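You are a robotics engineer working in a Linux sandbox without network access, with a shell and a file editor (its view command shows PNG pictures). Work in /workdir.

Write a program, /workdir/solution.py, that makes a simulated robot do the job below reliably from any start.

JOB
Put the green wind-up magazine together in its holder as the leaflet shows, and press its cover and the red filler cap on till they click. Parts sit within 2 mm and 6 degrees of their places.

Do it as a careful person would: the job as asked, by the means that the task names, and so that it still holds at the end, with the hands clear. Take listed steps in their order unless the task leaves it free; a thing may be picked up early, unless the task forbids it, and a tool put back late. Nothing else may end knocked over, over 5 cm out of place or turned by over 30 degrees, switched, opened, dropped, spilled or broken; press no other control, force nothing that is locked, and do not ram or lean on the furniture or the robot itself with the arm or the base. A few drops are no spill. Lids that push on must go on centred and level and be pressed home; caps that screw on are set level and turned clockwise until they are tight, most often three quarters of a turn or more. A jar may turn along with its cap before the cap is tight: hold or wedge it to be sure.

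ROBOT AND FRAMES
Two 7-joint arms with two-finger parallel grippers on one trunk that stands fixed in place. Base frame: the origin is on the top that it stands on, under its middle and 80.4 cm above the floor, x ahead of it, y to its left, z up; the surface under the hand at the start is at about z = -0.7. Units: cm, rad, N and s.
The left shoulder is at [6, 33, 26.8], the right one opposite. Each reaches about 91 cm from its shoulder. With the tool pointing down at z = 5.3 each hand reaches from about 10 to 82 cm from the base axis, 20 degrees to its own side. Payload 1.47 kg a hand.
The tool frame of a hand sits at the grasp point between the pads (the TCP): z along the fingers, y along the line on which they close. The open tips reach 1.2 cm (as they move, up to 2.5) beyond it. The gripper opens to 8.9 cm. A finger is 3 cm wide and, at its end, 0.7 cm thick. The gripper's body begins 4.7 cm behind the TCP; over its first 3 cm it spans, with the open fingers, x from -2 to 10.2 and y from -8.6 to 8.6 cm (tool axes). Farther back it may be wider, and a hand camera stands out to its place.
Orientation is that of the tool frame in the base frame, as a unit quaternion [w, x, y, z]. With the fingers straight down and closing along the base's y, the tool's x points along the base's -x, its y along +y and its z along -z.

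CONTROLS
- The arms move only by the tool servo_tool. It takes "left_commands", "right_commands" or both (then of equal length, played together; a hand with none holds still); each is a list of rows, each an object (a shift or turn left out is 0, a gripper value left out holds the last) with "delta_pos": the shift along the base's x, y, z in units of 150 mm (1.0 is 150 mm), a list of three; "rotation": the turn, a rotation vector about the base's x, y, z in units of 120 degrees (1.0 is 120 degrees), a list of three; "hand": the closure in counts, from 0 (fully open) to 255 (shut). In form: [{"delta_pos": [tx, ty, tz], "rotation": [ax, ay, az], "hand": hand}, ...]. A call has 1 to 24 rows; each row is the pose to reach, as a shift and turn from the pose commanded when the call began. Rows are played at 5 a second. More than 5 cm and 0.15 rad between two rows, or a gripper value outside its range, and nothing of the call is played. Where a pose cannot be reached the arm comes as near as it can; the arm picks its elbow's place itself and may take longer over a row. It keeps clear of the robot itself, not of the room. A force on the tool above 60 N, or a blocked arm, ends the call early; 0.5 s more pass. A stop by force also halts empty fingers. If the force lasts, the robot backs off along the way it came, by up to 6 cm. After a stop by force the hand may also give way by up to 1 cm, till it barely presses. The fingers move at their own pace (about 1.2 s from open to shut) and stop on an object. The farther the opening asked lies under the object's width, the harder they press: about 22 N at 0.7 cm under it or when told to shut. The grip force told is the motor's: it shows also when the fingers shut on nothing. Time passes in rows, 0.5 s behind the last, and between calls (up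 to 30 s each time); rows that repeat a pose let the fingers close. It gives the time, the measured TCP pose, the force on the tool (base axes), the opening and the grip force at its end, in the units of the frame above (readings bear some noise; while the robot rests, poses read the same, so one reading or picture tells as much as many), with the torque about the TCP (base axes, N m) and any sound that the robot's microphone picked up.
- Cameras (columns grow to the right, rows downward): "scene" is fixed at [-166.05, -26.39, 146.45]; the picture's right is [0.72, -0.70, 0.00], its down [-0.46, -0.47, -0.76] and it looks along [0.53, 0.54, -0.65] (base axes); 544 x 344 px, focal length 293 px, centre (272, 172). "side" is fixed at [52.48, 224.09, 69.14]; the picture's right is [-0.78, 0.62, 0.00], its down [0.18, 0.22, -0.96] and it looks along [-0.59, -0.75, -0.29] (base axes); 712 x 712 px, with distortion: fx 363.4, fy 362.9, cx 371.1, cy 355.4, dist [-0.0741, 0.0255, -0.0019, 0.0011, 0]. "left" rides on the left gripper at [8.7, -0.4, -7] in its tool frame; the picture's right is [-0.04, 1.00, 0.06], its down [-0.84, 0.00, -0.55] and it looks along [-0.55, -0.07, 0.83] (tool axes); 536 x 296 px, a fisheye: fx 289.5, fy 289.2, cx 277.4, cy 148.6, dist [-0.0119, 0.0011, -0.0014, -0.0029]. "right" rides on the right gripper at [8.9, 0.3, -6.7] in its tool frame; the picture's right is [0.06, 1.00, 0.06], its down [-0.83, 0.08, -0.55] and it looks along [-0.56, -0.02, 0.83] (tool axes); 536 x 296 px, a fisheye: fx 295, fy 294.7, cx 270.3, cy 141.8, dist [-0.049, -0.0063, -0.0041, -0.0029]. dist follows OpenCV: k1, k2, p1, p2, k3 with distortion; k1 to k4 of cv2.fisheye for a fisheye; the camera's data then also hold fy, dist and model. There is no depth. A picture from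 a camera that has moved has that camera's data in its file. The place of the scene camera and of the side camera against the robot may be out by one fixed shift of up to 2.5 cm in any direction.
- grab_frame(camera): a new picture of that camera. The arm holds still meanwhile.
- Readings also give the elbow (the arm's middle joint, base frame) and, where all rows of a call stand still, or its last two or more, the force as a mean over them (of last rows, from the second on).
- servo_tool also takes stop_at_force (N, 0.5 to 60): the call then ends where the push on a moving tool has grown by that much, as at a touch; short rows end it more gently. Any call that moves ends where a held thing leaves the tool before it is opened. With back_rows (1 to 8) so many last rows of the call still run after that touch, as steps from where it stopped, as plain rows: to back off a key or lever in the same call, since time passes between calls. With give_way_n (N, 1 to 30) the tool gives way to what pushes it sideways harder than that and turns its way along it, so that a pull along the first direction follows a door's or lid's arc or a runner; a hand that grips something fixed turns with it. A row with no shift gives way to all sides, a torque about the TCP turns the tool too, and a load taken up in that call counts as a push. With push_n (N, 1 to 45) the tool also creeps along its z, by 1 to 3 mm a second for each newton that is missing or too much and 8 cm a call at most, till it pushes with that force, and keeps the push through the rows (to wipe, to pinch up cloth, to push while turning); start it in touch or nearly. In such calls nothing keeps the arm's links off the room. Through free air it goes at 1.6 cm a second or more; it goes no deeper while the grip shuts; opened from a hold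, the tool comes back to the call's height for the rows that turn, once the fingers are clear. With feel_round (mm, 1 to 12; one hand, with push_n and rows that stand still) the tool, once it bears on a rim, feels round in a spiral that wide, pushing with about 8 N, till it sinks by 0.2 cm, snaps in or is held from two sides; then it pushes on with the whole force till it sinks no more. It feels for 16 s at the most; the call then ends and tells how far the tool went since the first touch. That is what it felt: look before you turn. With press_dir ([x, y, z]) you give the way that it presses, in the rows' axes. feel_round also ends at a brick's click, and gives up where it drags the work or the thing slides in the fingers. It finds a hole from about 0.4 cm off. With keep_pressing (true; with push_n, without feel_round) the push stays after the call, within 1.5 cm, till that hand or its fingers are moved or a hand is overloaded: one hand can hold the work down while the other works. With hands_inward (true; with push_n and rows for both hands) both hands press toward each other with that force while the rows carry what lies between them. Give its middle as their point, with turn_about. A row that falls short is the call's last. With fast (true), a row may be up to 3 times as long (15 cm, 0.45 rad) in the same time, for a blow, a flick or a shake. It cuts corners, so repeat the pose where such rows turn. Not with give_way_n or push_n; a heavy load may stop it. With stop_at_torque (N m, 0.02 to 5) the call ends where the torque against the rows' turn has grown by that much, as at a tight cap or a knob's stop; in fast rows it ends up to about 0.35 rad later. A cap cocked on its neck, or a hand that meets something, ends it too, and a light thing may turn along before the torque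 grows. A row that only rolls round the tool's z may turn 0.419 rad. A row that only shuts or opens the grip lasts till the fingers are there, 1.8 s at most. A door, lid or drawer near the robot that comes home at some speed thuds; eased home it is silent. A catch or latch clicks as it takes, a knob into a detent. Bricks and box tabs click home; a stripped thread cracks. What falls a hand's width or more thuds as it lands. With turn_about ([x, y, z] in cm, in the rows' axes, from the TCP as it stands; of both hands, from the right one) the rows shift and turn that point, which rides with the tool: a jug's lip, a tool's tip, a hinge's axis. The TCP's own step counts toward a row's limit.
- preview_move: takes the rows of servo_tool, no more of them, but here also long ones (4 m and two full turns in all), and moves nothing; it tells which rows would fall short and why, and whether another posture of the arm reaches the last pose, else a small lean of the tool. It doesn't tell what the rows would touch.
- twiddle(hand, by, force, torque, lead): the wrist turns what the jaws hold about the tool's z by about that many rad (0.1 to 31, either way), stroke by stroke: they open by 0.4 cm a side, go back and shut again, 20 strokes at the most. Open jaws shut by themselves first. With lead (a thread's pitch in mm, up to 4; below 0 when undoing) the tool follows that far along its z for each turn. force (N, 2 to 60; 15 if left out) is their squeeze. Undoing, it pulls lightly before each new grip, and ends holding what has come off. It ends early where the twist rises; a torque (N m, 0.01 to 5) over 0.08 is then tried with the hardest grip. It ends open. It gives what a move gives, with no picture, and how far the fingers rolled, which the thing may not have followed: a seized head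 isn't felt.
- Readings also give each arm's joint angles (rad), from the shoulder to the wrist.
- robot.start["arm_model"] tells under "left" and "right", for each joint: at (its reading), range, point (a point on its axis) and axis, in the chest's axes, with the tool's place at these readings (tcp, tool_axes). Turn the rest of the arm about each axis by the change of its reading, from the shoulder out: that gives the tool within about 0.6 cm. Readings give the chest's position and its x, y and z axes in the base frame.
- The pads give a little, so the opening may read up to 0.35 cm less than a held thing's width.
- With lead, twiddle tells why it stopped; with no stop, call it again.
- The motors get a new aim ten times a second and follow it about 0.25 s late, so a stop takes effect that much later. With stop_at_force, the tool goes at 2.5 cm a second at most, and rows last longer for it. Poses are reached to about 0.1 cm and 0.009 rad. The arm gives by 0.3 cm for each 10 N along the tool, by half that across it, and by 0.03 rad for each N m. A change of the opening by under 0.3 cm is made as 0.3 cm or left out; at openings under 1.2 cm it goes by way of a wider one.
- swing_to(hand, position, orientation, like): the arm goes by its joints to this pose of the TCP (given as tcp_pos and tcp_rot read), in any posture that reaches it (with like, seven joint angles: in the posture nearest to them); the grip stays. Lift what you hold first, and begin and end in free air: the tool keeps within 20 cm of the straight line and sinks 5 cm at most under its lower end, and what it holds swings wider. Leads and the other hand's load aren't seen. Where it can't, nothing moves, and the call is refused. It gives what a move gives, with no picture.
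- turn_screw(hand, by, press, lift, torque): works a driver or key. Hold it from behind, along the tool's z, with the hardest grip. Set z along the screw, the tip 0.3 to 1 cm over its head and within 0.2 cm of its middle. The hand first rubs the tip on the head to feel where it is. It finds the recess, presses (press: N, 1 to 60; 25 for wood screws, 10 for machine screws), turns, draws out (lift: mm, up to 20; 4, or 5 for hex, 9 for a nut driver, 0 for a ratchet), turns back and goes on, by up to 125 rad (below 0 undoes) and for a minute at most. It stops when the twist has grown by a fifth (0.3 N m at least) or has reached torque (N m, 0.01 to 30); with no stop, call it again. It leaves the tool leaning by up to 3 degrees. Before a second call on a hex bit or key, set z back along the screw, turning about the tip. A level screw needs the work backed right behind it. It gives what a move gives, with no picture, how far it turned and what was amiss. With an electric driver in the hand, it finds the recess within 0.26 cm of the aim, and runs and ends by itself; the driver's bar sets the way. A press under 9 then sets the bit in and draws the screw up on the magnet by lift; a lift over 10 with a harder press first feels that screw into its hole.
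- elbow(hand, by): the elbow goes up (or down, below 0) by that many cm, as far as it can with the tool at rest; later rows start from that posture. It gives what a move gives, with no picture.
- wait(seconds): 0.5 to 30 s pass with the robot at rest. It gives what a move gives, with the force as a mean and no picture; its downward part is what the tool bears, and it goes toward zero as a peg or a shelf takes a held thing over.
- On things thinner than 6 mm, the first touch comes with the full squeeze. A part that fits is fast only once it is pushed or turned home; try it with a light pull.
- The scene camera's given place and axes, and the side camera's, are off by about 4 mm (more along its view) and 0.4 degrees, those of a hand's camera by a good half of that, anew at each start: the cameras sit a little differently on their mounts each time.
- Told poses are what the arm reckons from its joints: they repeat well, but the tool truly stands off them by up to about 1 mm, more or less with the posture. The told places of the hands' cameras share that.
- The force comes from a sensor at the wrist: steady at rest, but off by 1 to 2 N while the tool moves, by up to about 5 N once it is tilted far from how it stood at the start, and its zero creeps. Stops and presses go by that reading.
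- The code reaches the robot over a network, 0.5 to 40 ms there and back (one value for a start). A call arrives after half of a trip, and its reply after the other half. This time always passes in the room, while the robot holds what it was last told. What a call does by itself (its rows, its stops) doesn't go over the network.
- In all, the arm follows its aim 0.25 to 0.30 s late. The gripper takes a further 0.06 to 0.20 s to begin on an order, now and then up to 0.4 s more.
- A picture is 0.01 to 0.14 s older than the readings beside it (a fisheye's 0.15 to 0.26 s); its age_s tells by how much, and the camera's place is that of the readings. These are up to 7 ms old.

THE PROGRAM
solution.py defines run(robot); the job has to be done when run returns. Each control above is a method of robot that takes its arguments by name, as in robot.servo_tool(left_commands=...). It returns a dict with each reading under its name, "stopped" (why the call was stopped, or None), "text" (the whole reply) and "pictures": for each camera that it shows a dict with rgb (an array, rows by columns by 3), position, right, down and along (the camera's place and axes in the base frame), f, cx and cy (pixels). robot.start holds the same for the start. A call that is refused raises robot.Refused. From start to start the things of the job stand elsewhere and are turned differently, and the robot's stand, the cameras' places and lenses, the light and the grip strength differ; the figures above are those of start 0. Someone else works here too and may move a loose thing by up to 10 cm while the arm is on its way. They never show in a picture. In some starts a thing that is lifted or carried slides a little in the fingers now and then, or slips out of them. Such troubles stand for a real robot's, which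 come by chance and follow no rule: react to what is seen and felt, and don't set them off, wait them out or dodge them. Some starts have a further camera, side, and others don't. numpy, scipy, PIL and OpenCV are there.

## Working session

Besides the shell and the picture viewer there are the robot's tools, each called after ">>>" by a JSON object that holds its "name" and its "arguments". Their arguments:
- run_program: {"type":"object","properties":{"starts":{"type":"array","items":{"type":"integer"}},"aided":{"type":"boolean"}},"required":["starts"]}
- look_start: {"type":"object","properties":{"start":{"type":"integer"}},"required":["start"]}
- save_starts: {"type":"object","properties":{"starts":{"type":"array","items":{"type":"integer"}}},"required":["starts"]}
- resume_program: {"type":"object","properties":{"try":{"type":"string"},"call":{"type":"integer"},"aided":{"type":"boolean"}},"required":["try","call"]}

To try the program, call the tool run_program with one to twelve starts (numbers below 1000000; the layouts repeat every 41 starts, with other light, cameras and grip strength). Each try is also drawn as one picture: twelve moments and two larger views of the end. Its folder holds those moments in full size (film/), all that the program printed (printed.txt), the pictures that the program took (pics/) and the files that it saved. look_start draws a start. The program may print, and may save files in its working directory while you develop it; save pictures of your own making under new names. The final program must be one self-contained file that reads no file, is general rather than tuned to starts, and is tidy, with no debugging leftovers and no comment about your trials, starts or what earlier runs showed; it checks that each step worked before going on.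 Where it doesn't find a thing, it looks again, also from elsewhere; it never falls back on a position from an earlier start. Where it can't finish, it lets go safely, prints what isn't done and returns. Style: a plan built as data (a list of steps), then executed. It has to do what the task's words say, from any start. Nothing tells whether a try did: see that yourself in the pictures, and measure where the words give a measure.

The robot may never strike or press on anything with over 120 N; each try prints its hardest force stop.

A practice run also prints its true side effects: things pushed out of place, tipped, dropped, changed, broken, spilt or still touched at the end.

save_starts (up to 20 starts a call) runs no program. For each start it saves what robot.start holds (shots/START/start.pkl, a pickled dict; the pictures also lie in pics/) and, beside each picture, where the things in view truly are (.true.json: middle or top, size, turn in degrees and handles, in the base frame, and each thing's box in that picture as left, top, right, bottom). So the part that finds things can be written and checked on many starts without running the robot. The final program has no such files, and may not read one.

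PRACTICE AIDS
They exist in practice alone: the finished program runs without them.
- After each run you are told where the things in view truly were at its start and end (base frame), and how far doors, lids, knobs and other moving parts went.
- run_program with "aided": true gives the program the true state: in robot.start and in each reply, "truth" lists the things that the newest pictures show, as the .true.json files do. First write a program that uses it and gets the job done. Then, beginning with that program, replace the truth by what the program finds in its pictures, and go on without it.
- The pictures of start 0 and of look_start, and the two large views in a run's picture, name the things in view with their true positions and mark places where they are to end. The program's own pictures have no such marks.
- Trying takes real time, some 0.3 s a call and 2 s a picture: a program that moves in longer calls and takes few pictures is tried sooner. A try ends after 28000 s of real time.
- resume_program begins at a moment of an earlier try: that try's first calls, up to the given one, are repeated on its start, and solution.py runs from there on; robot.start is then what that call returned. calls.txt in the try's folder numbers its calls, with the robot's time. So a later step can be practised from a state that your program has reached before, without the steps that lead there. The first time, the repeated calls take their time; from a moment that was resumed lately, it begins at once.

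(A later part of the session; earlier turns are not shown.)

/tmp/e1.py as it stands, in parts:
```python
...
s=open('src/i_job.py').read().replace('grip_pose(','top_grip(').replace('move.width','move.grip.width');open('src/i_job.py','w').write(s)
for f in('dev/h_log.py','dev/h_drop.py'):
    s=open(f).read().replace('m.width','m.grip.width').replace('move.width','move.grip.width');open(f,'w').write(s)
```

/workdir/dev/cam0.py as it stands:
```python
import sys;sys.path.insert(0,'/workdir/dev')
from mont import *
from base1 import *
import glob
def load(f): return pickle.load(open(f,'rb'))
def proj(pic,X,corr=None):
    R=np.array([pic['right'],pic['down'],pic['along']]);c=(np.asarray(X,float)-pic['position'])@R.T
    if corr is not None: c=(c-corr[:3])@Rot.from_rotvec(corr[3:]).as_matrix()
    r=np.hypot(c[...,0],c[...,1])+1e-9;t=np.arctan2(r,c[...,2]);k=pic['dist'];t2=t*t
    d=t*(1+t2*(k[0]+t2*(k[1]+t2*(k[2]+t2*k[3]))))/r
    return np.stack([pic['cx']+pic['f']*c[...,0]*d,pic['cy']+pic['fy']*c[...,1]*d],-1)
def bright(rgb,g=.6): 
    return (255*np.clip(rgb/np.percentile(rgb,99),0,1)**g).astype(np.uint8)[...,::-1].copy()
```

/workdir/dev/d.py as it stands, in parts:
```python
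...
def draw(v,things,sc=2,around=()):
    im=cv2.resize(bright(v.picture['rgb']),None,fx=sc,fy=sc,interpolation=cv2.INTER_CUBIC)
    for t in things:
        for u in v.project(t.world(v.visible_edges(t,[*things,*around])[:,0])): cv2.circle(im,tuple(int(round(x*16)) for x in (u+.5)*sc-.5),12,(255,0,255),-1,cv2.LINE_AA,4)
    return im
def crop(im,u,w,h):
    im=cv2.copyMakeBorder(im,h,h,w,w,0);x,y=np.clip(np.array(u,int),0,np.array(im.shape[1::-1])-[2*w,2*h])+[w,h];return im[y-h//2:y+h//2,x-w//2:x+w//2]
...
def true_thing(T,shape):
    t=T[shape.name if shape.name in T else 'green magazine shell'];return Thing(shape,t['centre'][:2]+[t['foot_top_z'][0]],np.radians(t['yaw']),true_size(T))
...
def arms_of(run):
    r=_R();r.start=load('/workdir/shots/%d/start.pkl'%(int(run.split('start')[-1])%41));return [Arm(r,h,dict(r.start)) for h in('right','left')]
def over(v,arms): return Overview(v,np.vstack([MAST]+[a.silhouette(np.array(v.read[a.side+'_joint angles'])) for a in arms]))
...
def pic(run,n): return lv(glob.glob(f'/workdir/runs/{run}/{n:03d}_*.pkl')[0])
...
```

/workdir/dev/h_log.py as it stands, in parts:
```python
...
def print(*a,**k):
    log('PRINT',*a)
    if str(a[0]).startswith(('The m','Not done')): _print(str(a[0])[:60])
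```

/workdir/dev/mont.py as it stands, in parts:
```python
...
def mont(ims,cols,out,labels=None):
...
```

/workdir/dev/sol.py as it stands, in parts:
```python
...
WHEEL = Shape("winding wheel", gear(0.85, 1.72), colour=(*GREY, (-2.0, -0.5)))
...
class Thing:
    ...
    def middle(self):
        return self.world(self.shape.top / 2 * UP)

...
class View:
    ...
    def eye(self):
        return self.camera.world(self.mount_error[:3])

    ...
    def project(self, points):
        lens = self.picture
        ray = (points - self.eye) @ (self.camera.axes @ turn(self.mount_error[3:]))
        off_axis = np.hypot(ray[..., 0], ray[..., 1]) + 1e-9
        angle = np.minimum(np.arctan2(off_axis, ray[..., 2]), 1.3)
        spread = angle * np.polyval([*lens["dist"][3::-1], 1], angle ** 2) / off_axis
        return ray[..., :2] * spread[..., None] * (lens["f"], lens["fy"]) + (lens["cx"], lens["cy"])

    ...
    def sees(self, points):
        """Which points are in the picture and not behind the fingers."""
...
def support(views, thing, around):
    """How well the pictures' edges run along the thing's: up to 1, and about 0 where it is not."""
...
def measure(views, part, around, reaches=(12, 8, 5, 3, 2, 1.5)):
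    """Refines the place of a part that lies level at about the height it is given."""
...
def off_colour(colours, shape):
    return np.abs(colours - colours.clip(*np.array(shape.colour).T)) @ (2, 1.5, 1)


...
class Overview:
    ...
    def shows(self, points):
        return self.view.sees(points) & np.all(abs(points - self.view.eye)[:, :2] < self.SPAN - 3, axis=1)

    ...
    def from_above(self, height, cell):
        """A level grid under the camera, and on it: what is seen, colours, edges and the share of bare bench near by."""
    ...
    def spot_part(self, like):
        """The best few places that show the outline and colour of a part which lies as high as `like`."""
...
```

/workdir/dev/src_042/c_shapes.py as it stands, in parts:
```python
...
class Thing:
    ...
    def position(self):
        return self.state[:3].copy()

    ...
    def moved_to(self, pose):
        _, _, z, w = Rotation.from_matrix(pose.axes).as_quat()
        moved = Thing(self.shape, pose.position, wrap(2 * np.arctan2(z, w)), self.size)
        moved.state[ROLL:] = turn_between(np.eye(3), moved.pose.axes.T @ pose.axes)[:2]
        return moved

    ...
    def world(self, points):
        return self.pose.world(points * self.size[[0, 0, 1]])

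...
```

```bash
cd /workdir; cat dev/d.py; cat dev/h_log.py | head -120; ls runs/044_start1047 | head -60 | tr '\n' ' '; head -c 5000 runs/044_start1047/log.txt | cut -c1-200 | head -50
```

```text
import sys,os;sys.path.insert(0,'/workdir/dev')
from cam0 import load,bright,mont,glob,q2R,pickle,time
import sol
from sol import *
def view(f,me=None):
    d=load(f);h=d['hand'];r=d['read']
    v=View(d['pic'],Pose(np.array(r[h+'_tcp_pos'],float),q2R(r[h+'_tcp_rot'])),r[h+'_opening'],np.zeros(6) if me is None else me[h]);v.T=d['T'];v.hand=h;v.f=f;v.read=r;return v
def views(run,tag,me=None): return [view(f,me) for f in sorted(glob.glob(f'{run}/*_{tag}.pkl'))]
def draw(v,things,sc=2,around=()):
    im=cv2.resize(bright(v.picture['rgb']),None,fx=sc,fy=sc,interpolation=cv2.INTER_CUBIC)
    for t in things:
        for u in v.project(t.world(v.visible_edges(t,[*things,*around])[:,0])): cv2.circle(im,tuple(int(round(x*16)) for x in (u+.5)*sc-.5),12,(255,0,255),-1,cv2.LINE_AA,4)
    return im
def crop(im,u,w,h):
    im=cv2.copyMakeBorder(im,h,h,w,w,0);x,y=np.clip(np.array(u,int),0,np.array(im.shape[1::-1])-[2*w,2*h])+[w,h];return im[y-h//2:y+h//2,x-w//2:x+w//2]
SH=dict((s.name,s) for s in(DRUM,WHEEL,IDLER,FEED,TUBE,BALLAST,COVER,CAP))
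def true_size(T):
    if not all(k in T for k in('green magazine cover','winding wheel','red filler cap')): return (T['green magazine shell']['size'][0]/16.94,T['green magazine shell']['size'][2]/2.04)
    return (T['green magazine cover']['size'][0]/16.94,(T['green magazine cover']['size'][2]+T['green magazine shell']['size'][2]+T['winding wheel']['size'][2]+T['red filler cap']['size'][2])/(1.585+2.04+1.875+1.56))
def true_thing(T,shape):
    t=T[shape.name if shape.name in T else 'green magazine shell'];return Thing(shape,t['centre'][:2]+[t['foot_top_z'][0]],np.radians(t['yaw']),true_size(T))
np.set_printoptions(precision=2,suppress=True,linewidth=200)
class _R: pass
def arms_of(run):
    r=_R();r.start=load('/workdir/shots/%d/start.pkl'%(int(run.split('start')[-1])%41));return [Arm(r,h,dict(r.start)) for h in('right','left')]
def over(v,arms): return Overview(v,np.vstack([MAST]+[a.silhouette(np.array(v.read[a.side+'_joint angles'])) for a in arms]))
def prep(run):
    me={h:np.zeros(6) for h in('left','right')}
    V=views(run,'first',me)+views(run,'over',me)
    if len(V)<5: return None
    A=arms_of(run);O=[over(v,A) for v in V]
    for o in O:
        h=o.spot_holder(-.5)
        if h and support([o.view],h,[in_holder(h)])>.3: break
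    calibrate(V,h,h.free(1,X,Y,Z)+h.free(.05,YAW,SCALE));return O,h,V[-1].T
def lv(f):
    """view from a full run, with the program's beliefs"""
    d=load(f);v=view(f,d['me']);S=dict(SH,holder=HOLDER,shell=SHELL);v.things={}
    for n,st in d['things'].items(): t=Thing(S[n],st[:3]);t.state=st.copy();v.things[n]=t
    if 'shell' in v.things: v.things['shell'].state=v.things['holder'].state
    v.held=None
    if d['grip']: n,p,a=d['grip'];v.held=v.things[n]=v.things[n].moved_to(v.tool.carry(Pose(p,a).inverse()))
    return v
def pic(run,n): return lv(glob.glob(f'/workdir/runs/{run}/{n:03d}_*.pkl')[0])
def job_at(run,n):
    P=[pic(run,k) for k in range(1,n+1)];v=P[-1];r=_R();r.start=load('/workdir/shots/%d/start.pkl'%(int(run.split('start')[-1])%41));j=Job(r)
    j.arms[0].readings.update(v.read);me=load(v.f)['me']
    for a in j.arms:
        a.aim=a.pose;a.mount_error[:]=me[a.side];a.parking=np.array(([p for p in P if p.hand!=a.side] or [p for p in(pic(run,k) for k in range(n,min(n+15,len(glob.glob(f'/workdir/runs/{run}/*.pkl'))))) if p.hand!=a.side] or P)[-1].read[a.side+'_joint angles'])
        if a.side==v.hand: j.working=a
    j.holder,j.shell=v.things['holder'],v.things['shell'];j.loose={t.shape:t for k,t in v.things.items() if k in SH}
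    zone=WORK_ZONE*np.sign(j.holder.pose.axes[0,1]);j.space.allow(np.c_[j.holder.pose.world(zone),np.zeros(len(zone))])
    for p in P: p.mount_error=me[p.hand]
    j.O=[over(p,j.arms) for p in P if p.eye[2]>24 and 'cal' not in p.f];j.overviews=j.O[:];j.relief=Relief(j.holder,j.space.feet);j.surveys=1;[setattr(t,"merit",1.) for t in j.loose.values()];j.carve();return j
def relief_im(j,T):
    im=cv2.resize(cv2.applyColorMap((j.space.heights*8).astype(np.uint8),cv2.COLORMAP_TURBO)[::-1,::-1],None,fx=4,fy=4,interpolation=0)
    P=lambda x,y:(int((119.5-y)*4),int((99.5-x)*4))
    for n,t in T.items():
        if 'centre' not in t: continue
        Q=turn(np.radians(t['yaw'])*UP)[:2,:2];cv2.polylines(im,[np.array([P(*(t['centre'][:2]+Q@(np.array(k)*t['size'][:2])/2)) for k in((1,1),(1,-1),(-1,-1),(-1,1))])],True,(255,255,255))
    return crop(im,P(*j.holder.state[:2]),536,340)
def scatter(x,y,c,s,lab=''):
    im=np.full((330,420,3),255,np.uint8);x,y=np.array(x),np.array(y);P=lambda a,b:(int(30+380*(a-x.min())/np.ptp(x)),int(305-295*(b-y.min())/np.ptp(y)))
    for v,ax in((x,0),(y,1)):
        st=[k for k in(.05,.1,.2,.5,1,2,5,10,20) if np.ptp(v)/k<13][0]
        for t in np.arange(np.ceil(v.min()/st)*st,v.max(),st):
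            a,b=(P(t,y.min()),P(t,y.max())) if ax==0 else (P(x.min(),t),P(x.max(),t));cv2.line(im,a,b,(220,)*3);cv2.putText(im,'%g'%round(t,2),(a[0]-8,a[1]+14) if ax==0 else (2,a[1]),0,.33,(0,0,0))
    K=dict(g=(0,170,0),c=(255,200,0),k=(0,0,0),r=(0,0,255),m=(255,0,255))
    for a,b,k,r in zip(x,y,c,np.broadcast_to(s,len(x))): cv2.circle(im,P(a,b),int(r),K[k],-1,cv2.LINE_AA)
    cv2.putText(im,lab,(120,328),0,.38,(0,0,0));return im
import pickle,time,traceback,sys
np.set_printoptions(precision=3,suppress=True,linewidth=200)
TRUTH={};TAG=['first'];COUNT=[0];LOG=open('log.txt','w');J=[None];SPY=[None]
_print=print
def log(*a): _print(*a,file=LOG,flush=True)
def note_truth(o):
    for x in o.get('truth') or []: TRUTH[x['name']]=x
class Spy:
    def __init__(s,r): s.r=r;s.start=r.start;s.Refused=r.Refused;note_truth(r.start);s.n=0;s.last=r.start;SPY[0]=s
    def __getattr__(s,name):
        def call(**k):
            try: o=getattr(s.r,name)(**k)
            except s.r.Refused as e: log('REFUSED',name,e);pickle.dump((k,{a:v for a,v in s.last.items() if a.startswith(('left_','right_'))}),open('refused.p','ab'));raise
            s.n+=1;note_truth(o)
            if 'left_tcp_pos' in o: s.last=o
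            ex={a:v for a,v in o.items() if a not in('text','pictures','truth','t','stops so far') and v is not None and not a.startswith(('left_','right_','chest','head')) and 'joints allow' not in a}
            h=k.get('hand') or k.get('camera') or('left' if 'left_commands' in k else 'right')
            if name=='grab_frame':
                COUNT[0]+=1;L=s.last;log(f'  #{s.n} pic {COUNT[0]:03d}_{TAG[0]}');j=J[0]
                pickle.dump(dict(pic=o['pictures'][h],hand=h,T=dict(TRUTH),read={a:v for a,v in L.items() if a.startswith(('left_','right_','chest'))},me={a.side:a.mount_error.copy() for a in j.arms},
                  things={t.shape.name:t.state.copy() for t in j.things if t},grip=j.carrying and (j.carrying.part.shape.name,j.carrying.grip.position,j.carrying.grip.axes)),open(f'{COUNT[0]:03d}_{TAG[0]}.pkl','wb'))
                m=j.carrying
                if m and m.part.shape.name in TRUTH: log(' inhand',terr(m.part.moved_to(m.arm.pose.carry(m.grip.inverse())),m.arm.pose.axes))
            elif name=='preview_move': log(f'  #{s.n} preview',ex)
            elif name!='wait' or ex: log(f'  #{s.n} t{o["t"]} {name[:5]} {h[0]}',o[h+'_tcp_pos'],'F',o[h+'_contact_force'],'w',o[h+'_opening'],o[h+'_grip_force'],{a:v for a,v in k.items() if a not in('hand','position','orientation','like','seconds') and 'commands' not in a} or '',ex or '')
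            return o
        return call
def terr(p,axes=np.eye(3)):
    t=TRUTH.get('green magazine shell' if p.shape in(HOLDER,SHELL) else p.shape.name)
    if not t: return ''
    e=(np.r_[t['centre'][:2],t['foot_top_z'][0]]-p.position if p.tilt<.1 and t['tilt']<6 else t['centre']-p.middle)@axes
    return 'true-%.2f,%.2f,%.2f'.replace('-',' ')%tuple(e)+(' yaw %.0f'%np.degrees(wrap((np.radians(t['yaw'])-p.state[YAW])*(p.shape.turns%23))/(p.shape.turns%23)) if p.shape.turns<ROUND or p.shape in(HOLDER,SHELL) else '')+(' TILT %s'%t['tilt'] if t['tilt'] else '')
def wrapm(c,n,after,before=None):
    f=getattr(c,n) if c else globals()[n]
    def g(*a,**k):
        t=time.process_time();b=before and before(*a);r=f(*a,**k);m=after(r,b,*a)
        if m is not None: log(n,m,'(%.1fs)'%(time.process_time()-t))
        return r
    setattr(c,n,g) if c else globals().__setitem__(n,g)
wrapm(Space,'route',lambda r,b,s,arm,goal,load:'%s %s room %.1f n%d'%(arm.side,goal.position.round(),r[0],len(r[1])) if r[0]<2 else None)
wrapm(None,'find_part',lambda r,b,O,like,*a:f"{like.shape.name} [{r[0]:.2f}] {terr(r[1]) if r[1] else 'NONE'}")
wrapm(None,'support',lambda r,b,V,t,a:'%s %s %.2f %s'%(sys._getframe(2).f_code.co_name,t.shape.name,r,terr(t)) if sys._getframe(2).f_code.co_name not in('find_part','<lambda>','<genexpr>') else None)
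wrapm(Job,'locate_shell',lambda r,b,s:'m%.2f apart %.2f %s'%(r.merit,r.pose.apart(s.holder.pose),terr(r)))
_pl=possible_lies
def possible_lies(O,l,*a):
    t=time.process_time();R=list(_pl(O,l,*a));p=max(R,key=lambda p:p.merit-.01*np.linalg.norm(p.middle-l.middle),default=l)
    log('best_lie %dv %.2f d%.0f tilt %.0f z %.1f %s (%.0fs)'%(len(O),p.merit,np.linalg.norm(p.middle-l.middle),np.degrees(p.tilt),p.underside()-J[0].level,terr(p),time.process_time()-t));return R
wrapm(Job,'allow_for_slide',lambda r,b,s,m,v:'%.2f'%(m.grip.position[2]-b) if m.grip.position[2]!=b else None,lambda s,m,v:m.grip.position[2])
wrapm(None,'measure',lambda r,b,V,p,*a:'seat off %s yaw %.3f'%((J[0].shell.local(p.position)-SEATS[p.shape].at),wrap(p.state[3]-J[0].holder.state[3])) if sys._getframe(2).f_code.co_name=='check_seated' else None)
wrapm(None,'calibrate',lambda r,b,V,h,*a:f'{len(V)} views {r:.2f} {h.state[:6]} {terr(h)} me {V[-1].mount_error}')
wrapm(Job,'best_move',lambda m,b,s,p:'%s %s seat=%s room %.1f pitch %.2f %s'%(p.shape.name,m.arm.side,m.into_seat,s.room_to_grip(m.arm,m.part,m.part.pose,m.grip),m.part.pose.carry(m.grip).axes[2,0],'RIGHTING'*int(p.toppled)))
wrapm(Job,'measure_grip',lambda r,b,s,m:f'{m.grip.inverse().position-b} w {m.arm.opening-m.grip.width:.2f}',lambda s,m:m.grip.inverse().position)
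wrapm(Job,'sight_holder',lambda r,b,s,*a:f'{(s.holder.state-b)[:4]}',lambda s,*a:s.holder.state.copy())
wrapm(Arm,'lower',lambda r,b,s,g,*t:'%s %.2f xy %s'%(sys._getframe(2).f_code.co_name,r,(s.pose.position-g.position)[:2]))
_carry_out=carry_out
def carry_out(job,step,robot):
    J[0]=job;w=step.what.split();TAG[0]={'find':'first','survey':'over','calibrate':'cal'}.get(w[0]) or (step.arguments[0].name.replace(' gear','').split()[-1] if step.arguments else w[0])
    log('=====',step.what,'#%d'%SPY[0].n);r=_carry_out(job,step,robot)
    if step.arguments and step.arguments[0] in job.fitted: log('RESULT',terr(job.fitted[step.arguments[0]],job.holder.pose.axes))
    return r
_run=run
def run(robot):
    try: _run(Spy(robot))
    except Exception as e: log(traceback.format_exc());_print('CRASH',repr(e)[:100]);return
    log('END calls',SPY[0].n,'t',SPY[0].last['t'],'cpu %.0f'%time.process_time(),'MB',__import__('resource').getrusage(0).ru_maxrss//1024)
def print(*a,**k):
    log('PRINT',*a)
    if str(a[0]).startswith(('The m','Not done')): _print(str(a[0])[:60])
001_first.pkl 002_over.pkl 003_over.pkl 004_over.pkl 005_over.pkl 006_over.pkl 007_over.pkl 008_cal.pkl 009_cal.pkl 010_cal.pkl 011_cal.pkl 012_cal.pkl 013_cal.pkl 014_cal.pkl 015_cal.pkl 016_cal.pkl 017_cal.pkl 018_cal.pkl 019_cal.pkl 020_cal.pkl 021_cal.pkl 022_drum.pkl 023_drum.pkl 024_drum.pkl 025_drum.pkl 026_drum.pkl 027_drum.pkl 028_wheel.pkl 029_wheel.pkl 030_wheel.pkl 031_wheel.pkl 032_wheel.pkl 033_wheel.pkl 034_wheel.pkl 035_wheel.pkl 036_wheel.pkl 037_wheel.pkl 038_wheel.pkl 039_wheel.pkl 040_wheel.pkl 041_wheel.pkl 042_wheel.pkl 043_wheel.pkl 044_wheel.pkl 045_wheel.pkl 046_wheel.pkl 047_wheel.pkl 048_wheel.pkl 049_wheel.pkl 050_wheel.pkl 051_wheel.pkl 052_wheel.pkl 053_wheel.pkl 054_wheel.pkl 055_wheel.pkl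 056_wheel.pkl 057_wheel.pkl 058_wheel.pkl 059_wheel.pkl 060_wheel.pkl ===== find the holder #0
  #1 t1.5 servo r [46.26, -1.92, 37.98] F [-0.2, 0.2, -0.2] w 8.89 0.1  
  #2 t2.8 servo l [49.36, 43.66, 38.09] F [0.2, 0.0, -0.2] w 8.89 0.1  
route left [44. 45. 56.] room -2.1 n2 (0.4s)
route left [38. 43. 56.] room -2.6 n3 (0.4s)
  #3 t5.2 swing l [49.38, 43.66, 42.97] F [-0.1, 0.2, 0.0] w 8.89 0.0  
  #4 t7.0 swing l [45.96, 33.0, 56.05] F [0.0, -0.1, 0.1] w 8.89 0.1  
  #5 t8.2 swing r [37.02, 3.65, 36.36] F [-0.2, -0.1, -0.3] w 8.89 0.1  
  #6 t9.3 swing r [27.73, 9.03, 34.57] F [0.1, 0.2, -0.5] w 8.89 0.1  
  #8 pic 001_first
support find_holder holder 0.48 true 0.10,0.15,0.00 yaw 0 (0.0s)
===== park the arms #8
  #9 t13.3 swing r [42.0, -10.63, 39.98] F [-0.2, 0.0, -0.3] w 8.89 0.1  
  #10 t14.8 swing r [43.06, -33.03, 45.32] F [0.0, -0.1, 0.0] w 8.89 0.1  
  #11 t16.1 swing r [32.38, -50.3, 50.7] F [0.4, -0.1, -0.4] w 8.89 0.0  
  #12 t18.2 swing r [15.53, -57.28, 56.01] F [-0.1, 0.0, -0.2] w 8.89 0.0  
  #13 t21.4 swing l [24.98, 50.73, 56.01] F [0.4, 0.1, -0.3] w 8.89 0.0  
  #14 t24.4 swing l [7.82, 58.91, 55.95] F [-0.1, 0.0, -0.3] w 8.89 0.0  
===== survey the bench #14
  #15 t25.9 swing r [35.41, -43.18, 48.85] F [0.2, -0.1, -0.4] w 8.89 0.0  
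  #16 t28.3 swing r [37.82, -16.66, 41.74] F [0.1, 0.4, -0.3] w 8.89 0.0  
  #17 t29.8 swing r [18.4, 5.23, 34.71] F [0.1, 0.3, -0.5] w 8.89 0.0  
  #19 pic 002_over
  #20 t32.7 swing r [23.79, -7.79, 34.61] F [0.0, 0.3, -0.5] w 8.89 0.1  
  #21 t33.9 swing r [24.12, -20.34, 34.62] F [0.4, 0.4, -0.1] w 8.89 0.1  
  #23 pic 003_over
  #24 t36.8 swing r [24.22, -20.36, 39.64] F [0.2, 0.4, -0.5] w 8.89 0.1  
  #25 t39.2 swing r [30.07, -8.43, 39.61] F [0.2, -0.3, -0.3] w 8.89 0.1  
  #26 t41.8 swing r [37.88, -23.45, 39.62] F [0.0, 0.2, -0.4] w 8.89 0.0  
  #27 t42.8 swing r [37.9, -23.46, 34.6] F [0.0, 0.1, -0.7] w 8.89 0.0  
  #29 pic 004_over
  #30 t45.8 swing r [39.99, -12.41, 34.62] F [-0.1, 0.2, -0.2] w 8.89 0.0  
  #31 t47.0 swing r [36.28, 0.44, 34.62] F [-0.2, -0.2, -0.9] w 8.89 0.1  
  #33 pic 005_over
  #34 t49.1 swing r [37.06, 8.62, 34.63] F [-0.2, 0.2, -1.0] w 8.89 0.1  
  #35 t50.2 swing r [37.02, 16.9, 34.6] F [-0.4, -0.1, -0.5] w 8.89 0.0  
  #36 t51.3 swing r [36.28, 25.2, 34.55] F [0.0, -0.2, -1.1] w 8.89 0.0  
  #38 pic 006_over
  #39 t54.5 swing r [30.05, 19.77, 34.64] F [0.1, -0.1, -0.7] w 8.89 0.0  
  #40 t56.0 swing r [24.2, 18.16, 34.69] F [0.5, 0.2, -0.5] w 8.89 0.0  
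REFUSED swing_to it found no way there; nothing moved
  #41 preview {'right hand would fall short': 'row 4 (row 4: the arm would meet the other arm; short by 0.3 cm and 0.035 rad; no clear posture reaches the last pose from here; it does with the tool tu
  #42 t57.8 swing r [42.88, -10.76, 41.78] F [0.1, 0.0, -0.5] w 8.89 0.0  
  #43 t60.2 swing r [37.21, -41.14, 48.87] F [-0.1, 0.0, -0.5] w 8.89 0.0  
  #44 t61.8 swing r [15.55, -57.22, 55.97] F [-0.1, 0.2, -0.5] w 8.89 0.0  
  #45 t65.3 swing l [24.5, 50.51, 45.61] F [0.1, 0.0, 0.0] w 8.89 0.0  
  #46 t68.9 swing l [22.59, 31.55, 35.19] F [0.4, 0.3, -0.4] w 8.89 0.0  
  #48 pic 007_over
calibrate 7 views 0.52 [27.071  2.974  0.217 -1.508  1.025  1.   ] true -0.07,0.03,0.18 yaw 0 me [ 0.224  0.134 -0.103 -0.004  0.001 -0.003] (0.9s)
find_part green magazine cover [0.60] true -0.09,-0.04,0.17 yaw 179 (1.6s)
```

```bash
cd /workdir; cat dev/t71.py; cat dev/mp.py; cat dev/show.py; cat src/e_arm.py
```

```text
from d import *
import json
ref=pic('036_start1028',72);print(ref.hand)
refl=[pic('036_start1028',n) for n in range(60,80)];ref=[r for r in refl if r.hand=='left'][-1]
c2t=ref.camera.inverse().carry(ref.tool)
ims=[]
for n,op in((423,8.88),(447,2.3),(457,8.88),(483,6)):
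    p=json.load(open(f'/workdir/runs/034_start1028/pics/{n}_left.json'));p['rgb']=cv2.imread(f'/workdir/runs/034_start1028/pics/{n}_left.png')[...,::-1].copy()
    cam=Pose(np.array(p['position']),np.array([p['right'],p['down'],p['along']]).T)
    v=View(p,cam.carry(c2t),op,ref.mount_error)
    h=Thing(HOLDER,np.zeros(3));h.state=ref.things['holder'].state.copy();sh=Thing(SHELL,np.zeros(3));sh.state=h.state
    parts={s:Thing(s,sh.world(np.array(SEATS[s].at)),h.state[YAW],h.size) for s in(DRUM,WHEEL,IDLER,FEED,TUBE)+((BALLAST,) if n>450 else ())}
    fit([v],[h,sh],h.free(.1,X,Y)+h.free(.01,Z,YAW),(4,3,2,1.5),list(parts.values()))
    for s in(FEED,TUBE):
        t=parts[s];refine([v],t,[h,sh]+[x for x in parts.values() if x is not t]);print(n,s.name,sh.local(t.position)-SEATS[s].at,'%.2f'%support([v],t,[h,sh]))
    im=draw(v,[parts[TUBE]],3,[sh]);ims.append(crop(im,v.project(parts[TUBE].middle)*3,600,500))
mont(ims,2,'c.png',['423','447','457','483'])
"""mp.py rundir n n n ... : montage of raw pics by call number"""
import sys,glob,cv2,numpy as np
d=sys.argv[1];ims=[]
for n in sys.argv[2:]:
    f=glob.glob(f'/workdir/runs/{d}/pics/{int(n):03d}_*.png')[0];im=cv2.imread(f);cv2.putText(im,n,(5,18),0,.6,(0,255,255),2);ims.append(im)
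c=2 if len(ims)<5 else 3
while len(ims)%c: ims.append(ims[0]*0)
m=np.vstack([np.hstack(ims[i:i+c]) for i in range(0,len(ims),c)])
if c==2: m=cv2.resize(m,None,fx=1.5,fy=1.5,interpolation=cv2.INTER_CUBIC)
cv2.imwrite('/workdir/dev/c.png',m)
"""show.py run n n n ... (negative: without overlay)"""
from d import *
ims=[];L=[]
for a in sys.argv[1:]:
    if 'start' in a: run=a;continue
    v=pic(run,abs(int(a)));ims.append(draw(v,list(v.things.values()) if int(a)>0 else [],1));L.append(v.f[14:-4])
mont(ims,2 if len(ims)<5 else 3,'/workdir/dev/c.png',L)
# ---------------------------------------------------------------- arms

WRIST_LENGTH = 24.7


def beads(start, end, radius, count):
    """Spheres (x, y, z, radius) in a row."""
    return np.c_[np.linspace(start, end, count), np.full(count, radius)]


def gap_between(first, second):
    apart = np.linalg.norm(first[:, None, :3] - second[None, :, :3], axis=2)
    return (apart - first[:, None, 3] - second[None, :, 3]).min()


POLE = np.vstack([beads([-2, 0, 12], [-15, 0, 70], 2.4, 20), beads([-12, -4, 79], [-12, 4, 79], 6.5, 3)])
# The robot's mast with its foot and bracket: all that it may hide from a camera, and what the arms keep away from.
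MAST = np.vstack([beads([0, 0, 1], [0, 0, 6], 5.0, 3), beads([-8, 0, 10], [4.0, 0, 10], 3.4, 6), POLE])
MAST_CORE = np.vstack([beads([0, 0, 1], [0, 0, 6], 3.2, 3), beads([-8, 0, 10], [3.0, 0, 10], 0.8, 8), POLE])


def hand_spheres(pose, opening):
    """The gripper above its finger tips, with its camera and the box opposite."""
    rows = [beads([8.9, 0, -7.6], [9.6, 0, -8.6], 2.3, 2), beads([8, 0, -10], [4, 0, -13], 1.6, 3)]
    for side in (-1, 1):
        finger, end = side * opening / 2, tip_reach(opening)
        rows += [beads([0, side * 1.8, -8.5], [0, side * 1.0, -14], 3.8, 3),
                 beads([-4.6, side, -9.5], [-4.6, side, -13], 2.2, 2),
                 beads([0, finger + side * 0.4, end - 4], [0, finger + side * 2.6, end - 7.5], 1.8, 3)]
    spheres = np.vstack(rows)
    spheres[:, :3] = pose.world(spheres[:, :3])
    return spheres


class Arm:
    """One arm: its kinematics and its plain moves. `readings` is shared with the other arm."""

    def __init__(self, robot, side, readings):
        self.robot, self.side, self.readings = robot, side, readings
        self.model = {key: np.array(value, float) for key, value in robot.start["arm_model"][side].items()}
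        self.chest = np.array(readings["chest position"], float)
        self.shoulder = self.model["point"][0] + self.chest
        self.aim, self.parking = self.pose, self.joints
        picture = robot.start["pictures"][side]
        self.lens = self.pose.local(np.array(picture["position"]))
        self.sight = np.array(picture["along"]) @ self.pose.axes
        self.mount_error = np.zeros(6)
        self.clicks = 0
        self.barred = []   # poses that it has failed to reach
        self.refused = []  # places to which a planned way has failed

    @property
    def pose(self):
        axes = Rotation.from_quat(np.roll(self.readings[self.side + "_tcp_rot"], -1)).as_matrix()
        return Pose(np.array(self.readings[self.side + "_tcp_pos"], float), axes)

    @property
    def joints(self):
        return np.array(self.readings[self.side + "_joint angles"], float)

    @property
    def opening(self):
        return self.readings[self.side + "_opening"]

    def chain(self, joints):
        """The joints' points and axes, and the tool's pose."""
        spin, shift, points, axes = np.eye(3), self.chest, [], []
        for point, axis, angle in zip(self.model["point"], self.model["axis"], joints - self.model["at"]):
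            points.append(spin @ point + shift)
            axes.append(spin @ axis)
            spin = spin @ turn(axis * angle)
            shift = points[-1] - spin @ point
        tool = Pose(spin @ self.model["tcp"] + shift, spin @ self.model["tool_axes"].T)
        return np.array(points), np.array(axes), tool

    def polar(self, pose):
        """The wrist's radius and bearing about the shoulder; the tool's height, twist and pitch."""
        wrist = pose.world(-WRIST_LENGTH * UP) - self.shoulder
        bearing = np.arctan2(wrist[1], wrist[0])
        heading = np.arctan2(pose.axes[0, 1], -pose.axes[1, 1])
        return np.array([np.hypot(*wrist[:2]), bearing, pose.position[2], wrap(heading - bearing),
                         np.arctan2(pose.axes[2, 0], -pose.axes[2, 2])])

    def from_polar(self, radius, bearing, height, twist, pitch):
        axes = tool_axes(bearing + twist, pitch)
        wrist = self.shoulder + radius * np.array([np.cos(bearing), np.sin(bearing), 0])
        return Pose(wrist + WRIST_LENGTH * axes[:, 2], axes).at_height(height)

    def posture(self, pose):
        """The joint angles that reach the pose with the elbow up, or None."""
        if not 19 < np.linalg.norm(pose.world(-WRIST_LENGTH * UP) - self.shoulder) < 71.5:
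            return None
        if any(pose.apart(barred) < 2 for barred in self.barred):
            return None
        _, bearing, _, twist, _ = self.polar(pose)
        first, last = np.sign(self.model["axis"][[0, 6], 2])
        joints = np.array([first * bearing, -0.1, 0, 2.1, 0, 1.14, last * twist])
        ease = np.array([1, 1, 0.1, 1, 1, 1, 1])
        for _ in range(30):
            points, axes, tool = self.chain(joints)
            miss = np.r_[(pose.position - tool.position) / 30, turn_between(tool.axes, pose.axes)]
            if np.abs(miss).max() < 2e-3:
                low, high = self.model["range"].T
                return joints if np.all((joints > low + 0.06) & (joints < high - 0.06)) else None
            slope = np.c_[np.cross(axes, tool.position - points) / 30, axes].T
            step = ease * (slope.T @ np.linalg.solve(slope * ease @ slope.T + 1e-3 * np.eye(6), miss))
            joints = joints + step / max(1, np.abs(step).max() / 0.4)
        return None

    def pedestal(self):
        foot = np.r_[self.shoulder[:2], 0]
        return np.vstack([beads(foot - UP, foot, 6.3, 1), beads(foot + 3 * UP, foot + 15 * UP, 5.0, 5),
                          beads(foot + 19 * UP, foot, 6.0, 1), beads(self.shoulder, foot, 10.0, 1)])

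    def links(self, joints):
        """Spheres round the upper arm, and round the forearm and wrist."""
        points, axes, tool = self.chain(joints)
        bend = points[4] + axes[4] * ((points[3] - points[4]) @ axes[4])
        upper = np.vstack([beads(points[1], points[2], 7.0, 6)[1:], beads(points[3], bend, 7.5, 2)])
        lower = np.vstack([beads(bend, points[4], 5.5, 7), beads(points[4] - 3 * axes[5], points[4] + 3 * axes[5], 5.5, 2),
                           beads(tool.world(-WRIST_LENGTH * UP), tool.world(-17 * UP), 4.6, 3)])
        return upper, lower

    def body(self, joints):
        return np.vstack([*self.links(joints), hand_spheres(self.chain(joints)[2], FULL_OPENING)])

    def silhouette(self, joints):
        """Spheres that cover all of it but the hand in a picture."""
        return np.vstack([self.pedestal(), np.vstack(self.links(joints)) + (0, 0, 0, 1.5)])

    def looking_at(self, target, distance, heading, slant):
        """The pose in which the camera aims at the target, `slant` off the vertical."""
        axes = tool_axes(heading, np.arctan2(-self.sight[0], self.sight[2]) - slant)
        return Pose(target - axes @ (self.lens + distance * self.sight), axes)

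    def _note(self, reply, aim):
        """Takes in a reply; True if the move went all the way."""
        self.readings.update(reply)
        self.clicks += any(sound in str(reply.get("heard")) for sound in ("snap", "click"))
        fell_short = "out of reach" in reply["text"]
        if fell_short and aim:
            self.barred.append(aim)
        whole = not (reply["stopped"] or fell_short)
        self.aim = aim if whole and aim else self.pose
        return whole

    def _rows(self, pose, stride, rests, opening=None):
        shift, spin = pose.position - self.aim.position, turn_between(self.aim.axes, pose.axes)
        count = int(max(np.linalg.norm(shift) / stride, np.linalg.norm(spin) / 0.13)) + 1
        count = min(count, 24 - rests)
        grip = {} if opening is None else {"hand": float(np.clip(255 * (1 - opening / FULL_OPENING), 0, 255))}
        shares = [step / count for step in range(1, count + 1)] + [1.0] * rests
        return {self.side + "_commands": [{"delta_pos": (shift * share / 15).tolist(),
                                           "rotation": (spin * share / np.radians(120)).tolist(), **grip}
                                          for share in shares]}

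    def can_slide(self, pose):
        return "fall short" not in self.robot.preview_move(**self._rows(pose, 4.0, 0))["text"]

    def slide(self, pose, stride=3.0, rests=1, opening=None, **options):
        """Moves in a straight line."""
        reply = self.robot.servo_tool(**self._rows(pose, stride, rests, opening), **options)
        return self._note(reply, None if "push_n" in options else pose)

    def lower(self, goal, beyond, slack=0.3):
        """Goes down through the goal till it touches, twice if it stops short; gives the height left over the goal."""
        opening = self.opening
        for _ in range(2):
            self.slide(goal.shifted(-beyond * UP), 0.15, stop_at_force=3.5)
            if self.pose.position[2] < goal.position[2] + slack or self.opening < opening - 0.3:
                break
        return self.pose.position[2] - goal.position[2]

    def feel_round(self):
        """Presses what is held down lightly, and searches in a spiral for the place where it sinks in."""
        self.slide(self.aim, rests=3, push_n=10, press_dir=[0, 0, -1], feel_round=3)

    def rise(self, height, stride=2.0):
        """Goes straight up, if the TCP is under that height."""
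        if self.aim.position[2] < height - 0.1:
            self.slide(self.aim.at_height(height), stride)

    def straighten(self):
        """Turns the hand about the TCP till the fingers point down."""
        along = self.aim.axes[:, 2]
        spin = np.arccos(np.clip(-along[2], -1, 1)) * unit(np.cross(UP, along))
        self.slide(Pose(self.aim.position, turn(spin) @ self.aim.axes), stop_at_force=10)

    def set_opening(self, opening):
        if abs(opening - self.opening) > 0.1:
            self.slide(self.aim, opening=opening, rests=2)

    def swing(self, pose, joints, halvings=3):
        """Moves by the joints; short stretches on which that is refused are made in a straight line."""
        orientation = np.roll(Rotation.from_matrix(pose.axes).as_quat(), 1)
        try:
            return self._note(self.robot.swing_to(hand=self.side, position=pose.position.tolist(),
                                                  orientation=orientation.tolist(), like=joints.tolist()), pose)
        except self.robot.Refused:
            if pose.apart(self.aim) < 14:
                arrived = self.can_slide(pose) and self.slide(pose, stop_at_force=10)
            else:
                middle = (self.joints + joints) / 2
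                halfway = self.chain(middle)[2]
                arrived = (halvings > 0 and halfway.position[2] > min(pose.position[2], self.aim.position[2]) - 1
                           and all(self.swing(*stop, halvings - 1) for stop in ((halfway, middle), (pose, joints))))
        if not arrived:
            self.barred.append(pose)
        return arrived

    def rest(self):
        self._note(self.robot.wait(seconds=0.5), self.aim)

    def look(self):
        self.rest()
        picture = self.robot.grab_frame(camera=self.side)["pictures"][self.side]
        return View(picture, self.pose, self.opening, self.mount_error)
```

```bash
cd /workdir/dev; cat > t72.py <<'E'
from d import *
run='044_start1047'
A=arms_of(run);ims=[];L=[]
n=len(glob.glob(f'/workdir/runs/{run}/*.pkl'))
for k in range(1,n+1):
    v=pic(run,k)
    if 'winding wheel' not in v.T: continue
    w=true_thing(v.T,WHEEL)
    raw=v.sees(w.middle[None])[0]
    if not raw: continue
    o=over(v,A)
    print(k,v.hand,v.eye.round(),'raw',raw,'blot',v.sees(w.middle[None])[0],'shows',o.shows(w.middle[None]),'sup %.2f'%support([v],w,[]))
    if len(ims)<12:
        im=draw(v,[],2);im[cv2.resize(v.open,None,fx=2,fy=2,interpolation=0)==0]//=np.array([1,2,2],np.uint8)
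        ims.append(crop(im,v.project(w.middle)*2,360,260));L.append(str(k))
print(w.position)
mont(ims,4,'c.png',L)
E
OMP_NUM_THREADS=1 python t72.py; grep -n "find_part winding" ../runs/044_start1047/log.txt | cut -c1-120 | head -30
```

```text
1 right [24.  9. 45.] raw True blot True shows [ True] sup 0.29
2 right [15.  5. 45.] raw True blot True shows [ True] sup 0.27
3 right [ 20. -21.  45.] raw True blot True shows [False] sup 0.29
6 right [40. 27. 45.] raw True blot True shows [ True] sup 0.18
7 left [18. 33. 45.] raw True blot True shows [ True] sup 0.27
22 right [16.  5. 30.] raw True blot True shows [ True] sup 0.41
28 right [ 35. -29.  40.] raw True blot False shows [False] sup 0.68
30 right [25.  2. 46.] raw True blot True shows [ True] sup 0.39
32 right [ 51. -21.  46.] raw True blot False shows [False] sup 0.73
33 right [50.  3. 46.] raw True blot True shows [False] sup 0.45
35 right [27. 31. 46.] raw True blot True shows [ True] sup 0.39
37 right [15.  0. 29.] raw True blot True shows [ True] sup 0.36
41 right [16. 10. 46.] raw True blot True shows [ True] sup 0.44
44 right [41. 12. 46.] raw True blot True shows [ True] sup 0.39
45 right [40. 37. 46.] raw True blot True shows [ True] sup 0.30
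46 left [17. 40. 46.] raw True blot False shows [False] sup 0.74
51 right [11.  1. 46.] raw True blot True shows [ True] sup 0.40
52 right [ 14. -23.  46.] raw True blot True shows [False] sup 0.40
53 right [ 35. -19.  46.] raw True blot False shows [False] sup 0.54
54 right [34.  5. 46.] raw True blot True shows [ True] sup 0.40
55 right [34. 29. 46.] raw True blot True shows [ True] sup 0.46
57 right [48.  7. 38.] raw True blot True shows [False] sup 0.41
63 right [ 42. -25.  46.] raw True blot False shows [False] sup 0.76
64 right [45. -4. 46.] raw True blot False shows [False] sup 0.55
66 right [23. 23. 46.] raw True blot True shows [ True] sup 0.36
76 right [45. -6. 24.] raw True blot False shows [False] sup 0.00
79 right [24.  7. 46.] raw True blot True shows [ True] sup 0.41
83 right [48. 33. 46.] raw True blot True shows [False] sup 0.38
84 right [26. 35. 46.] raw True blot True shows [ True] sup 0.37
[12.8 25.6 -0.5]
54:find_part winding wheel [0.32] true -0.13,53.13,0.17 (1.6s)
143:find_part winding wheel [0.23] true -0.46,53.03,-0.01 (0.1s)
186:find_part winding wheel [0.00] NONE (0.1s)
189:find_part winding wheel [0.17] true 0.14,53.27,-0.01 (0.3s)
214:find_part winding wheel [0.22] true 5.42,27.19,-0.01 (1.3s)
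217:find_part winding wheel [0.13] true 5.40,27.20,-0.01 (0.1s)
221:find_part winding wheel [0.11] true 5.40,27.20,-0.01 (0.2s)
253:find_part winding wheel [0.22] true 14.11,53.92,-0.01 (1.2s)
263:find_part winding wheel [0.14] true 14.42,63.55,-0.01 (0.1s)
267:find_part winding wheel [0.16] true 14.20,61.20,-0.01 (0.3s)
277:find_part winding wheel [0.17] true 14.52,63.92,-0.01 (0.1s)
280:find_part winding wheel [0.17] true 14.52,63.92,-0.01 (0.2s)
302:find_part winding wheel [0.34] true -32.87,17.32,-0.01 (0.9s)
308:find_part winding wheel [0.09] true -34.21,19.19,-0.01 (0.1s)
311:find_part winding wheel [0.11] true -34.21,19.19,-0.01 (0.2s)
346:find_part winding wheel [0.26] true -32.89,17.49,-0.01 (1.1s)
350:find_part winding wheel [0.12] true -34.40,19.32,-0.01 (0.1s)
355:find_part winding wheel [0.12] true -34.16,18.87,-0.01 (0.3s)
396:find_part winding wheel [0.11] true -34.45,19.50,-0.01 (0.1s)
400:find_part winding wheel [0.20] true -34.10,18.73,-0.01 (0.3s)
431:find_part winding wheel [0.24] true 14.11,53.74,-0.01 (0.9s)
446:find_part winding wheel [0.08] true 15.33,58.82,-0.01 (0.1s)
```

View /workdir/dev/c.png

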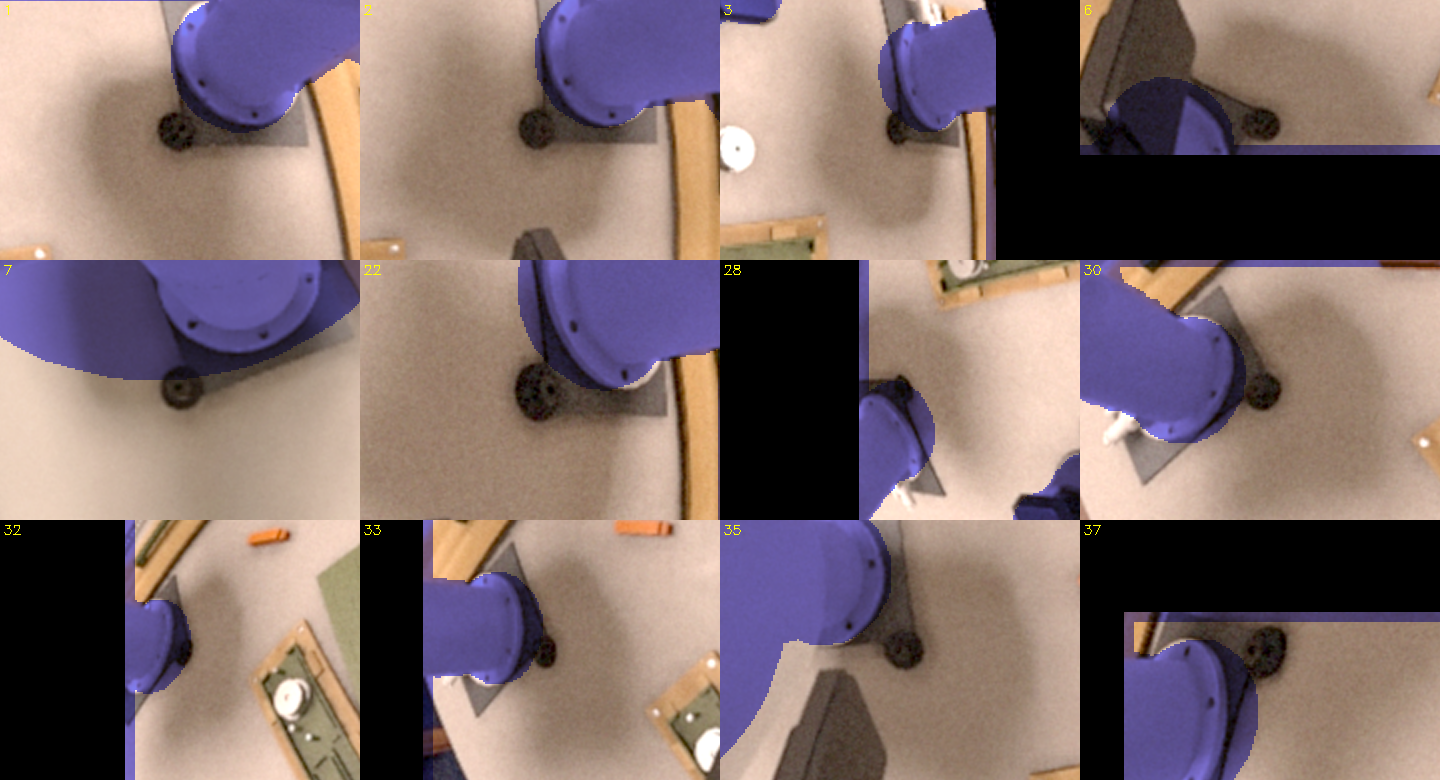

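```bash
cd /workdir/dev; grep -n "colour\|GREY" ../src/c_shapes.py | cut -c1-200; cat > t73.py <<'E'
from d import *
run='044_start1047'
A=arms_of(run)
for k in (1,2,6,7,22,30,35,37,41,44,45,51,54,55,66):
    v=pic(run,k);v.mount_error=pic(run,22).mount_error if v.hand=='right' and k<22 else v.mount_error
    w=true_thing(v.T,WHEEL);o=over(v,A)
    grid,seen,col,field,bare=o.from_above(round(w.world(WHEEL.solids[0].high)[2],1),.2)
    col=cv2.GaussianBlur(col,(0,0),.5*WHEEL.solids[0].high[1]/.2)
    i,j=np.unravel_index(np.linalg.norm(grid[...,:2]-w.position[:2],axis=2).argmin(),seen.shape)
    sp=[s for s in o.spot_part(w) if np.linalg.norm(s[2].position-w.position)<1]
    t=w.moved_to(w.pose);measure([v],t,[],(3,2,1.5))
    print(k,'col',col[i,j],'off %.2f bare %.2f'%(off_colour(col[i,j],WHEEL),bare[i,j]),[(round(a,2),round(b,2)) for a,b,_ in sp],'sup %.2f'%support([v],t,[]))
E
OMP_NUM_THREADS=1 python t73.py; sed -n 60,139p ../src/c_shapes.py
```

```text
11:    tint: tuple = None     # weights of the log colours that set it off from its ground
13:    colour: tuple = None   # ranges of log red/green, green/blue and brightness, less those of the bench
55:GREY = (-0.15, 0.15), (-0.25, 0.3)
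56:DRUM = Shape("spring drum", gear(1.648, 1.92), colour=(*GREY, (-0.8, 0.8)))
57:WHEEL = Shape("winding wheel", gear(0.85, 1.72), colour=(*GREY, (-2.0, -0.5)))
58:IDLER = Shape("idler gear", gear(0.71, 1.02), (-0.7, 0, 0.7), colour=((-1.3, -0.05), (-1.6, -0.22), (-1.6, 0.4)))
59:FEED = Shape("feed gear", gear(1.0, 1.33), colour=(*GREY, (-0.6, 0.8)))
62:             (0.7, 0, -0.7), colour=((0.2, 1.1), (0.35, 2.5), (-0.9, 0.5)), turns=1)
64:                colour=(*GREY, (-1.1, 0.8)), turns=2)
66:              (-0.3, 1.5, -1.2), 0.25, colour=((-0.4, 0.0), (0.15, 1.0), (-1.0, 0.1)), turns=1)
68:            (0.7, -0.7, 0), colour=((0.45, 2.5), (-1.2, 0.9), (-1.8, 0.2)))
1 col [ 0.12  0.09 -2.59] off 0.59 bare 0.28 [] sup 0.41
2 col [ 0.19  0.1  -2.55] off 0.63 bare 0.20 [] sup 0.40
6 col [ 0.18  0.16 -2.58] off 0.64 bare 0.12 [] sup 0.35
7 col [ 0.1   0.19 -2.29] off 0.29 bare 0.44 [] sup 0.48
22 col [ 0.06  0.09 -2.58] off 0.58 bare 0.24 [] sup 0.38
30 col [ 0.14  0.07 -2.58] off 0.58 bare 0.23 [] sup 0.38
35 col [ 0.12  0.11 -2.41] off 0.41 bare 0.27 [] sup 0.38
37 col [ 0.18  0.11 -2.65] off 0.71 bare 0.10 [] sup 0.33
41 col [ 0.21  0.06 -2.55] off 0.67 bare 0.27 [] sup 0.45
44 col [ 0.18  0.1  -2.64] off 0.69 bare 0.20 [] sup 0.38
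45 col [ 0.12  0.17 -2.41] off 0.41 bare 0.00 [] sup 0.31
51 col [ 0.16  0.12 -2.58] off 0.59 bare 0.27 [] sup 0.41
54 col [ 0.11  0.11 -2.69] off 0.69 bare 0.10 [] sup 0.38
55 col [ 0.14  0.15 -2.51] off 0.51 bare 0.22 [] sup 0.47
66 col [ 0.15  0.03 -2.67] off 0.67 bare 0.31 [] sup 0.36
TUBE = Shape("orange feed tube", [Box((-2.93, 2.26), (-0.6, 0.6), (0.15, 1.875)),
                                  Box((2.2, 2.92), (-0.555, 0.555), (0.15, 1.36))],
             (0.7, 0, -0.7), colour=((0.2, 1.1), (0.35, 2.5), (-0.9, 0.5)), turns=1)
BALLAST = Shape("ballast weight", [Box((-1.9, 1.9), (-1.085, 1.085), (0.15, 1.875))],
                colour=(*GREY, (-1.1, 0.8)), turns=2)
COVER = Shape("green magazine cover", [Box((-8.47, 8.47), (-2.88, 2.88), (0, 1.6)), Cylinder(0.824, (1.6, 1.6), FILLER_HOLE)],
              (-0.3, 1.5, -1.2), 0.25, colour=((-0.4, 0.0), (0.15, 1.0), (-1.0, 0.1)), turns=1)
CAP = Shape("red filler cap", [Cylinder(0.905, (0.6, 1.6)), Cylinder(1.134, (0.36, 0.6)), Cylinder(0.78, (0, 0.36))],
            (0.7, -0.7, 0), colour=((0.45, 2.5), (-1.2, 0.9), (-1.8, 0.2)))
FINGER_TIPS = Shape("finger tips", [Cylinder(1.0, (0, 1))])

X, Y, Z, YAW, SCALE, STRETCH, ROLL, NOD = range(8)


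class Thing:
    """A shape at a place. SCALE is the size of its ground plan and STRETCH that of its height."""

    def __init__(self, shape, position, yaw=0.0, size=(1.0, 1.0), merit=0.0):
        self.shape, self.state = shape, np.r_[position, yaw, size, 0.0, 0.0]
        self.merit = merit  # how clearly it was sighted

    @property
    def position(self):
        return self.state[:3].copy()

    @property
    def size(self):
        return self.state[[SCALE, STRETCH]]

    @property
    def pose(self):
        return Pose(self.position, turn(self.state[YAW] * UP) @ turn([self.state[ROLL], self.state[NOD], 0]))

    @property
    def middle(self):
        return self.world(self.shape.top / 2 * UP)

    @property
    def tilt(self):
        return float(abs(wrap(np.hypot(*self.state[ROLL:]))))

    @property
    def toppled(self):
        return self.tilt > 0.6

    def moved_to(self, pose):
        _, _, z, w = Rotation.from_matrix(pose.axes).as_quat()
        moved = Thing(self.shape, pose.position, wrap(2 * np.arctan2(z, w)), self.size)
        moved.state[ROLL:] = turn_between(np.eye(3), moved.pose.axes.T @ pose.axes)[:2]
        return moved

    def underside(self):
        return self.world(self.edges(self.position - 500 * UP)[:, 0])[:, 2].min(initial=self.state[Z])

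    def world(self, points):
        return self.pose.world(points * self.size[[0, 0, 1]])

    def local(self, points):
        return self.pose.local(points) / self.size[[0, 0, 1]]

    def edges(self, eye, spacing=None):
        eye = self.local(eye)
        return np.concatenate([solid.edges(eye, spacing or self.shape.spacing) for solid in self.shape.solids])

    def hides(self, points, eye, grow=-0.015):
        points, eye = self.local(points), self.local(eye)
        return np.any([solid.hides(points, eye, grow) for solid in self.shape.solids], axis=0)

    def covers(self, point, grow=0.2):
        """Whether the point lies within its ground plan."""
        return self.hides(point[None] - 10 * UP, point + 10 * UP, grow)[0]

    def spheres(self):
        """Its upper edges, as spheres of no radius."""
        points = self.world(self.edges(self.position + 500 * UP, 0.7)[:, 0])
        return np.c_[points, np.zeros(len(points))]

    def free(self, doubt, *indices):
        """Unknowns for `fit`."""
        return [(self.state, index, doubt) for index in indices]
```

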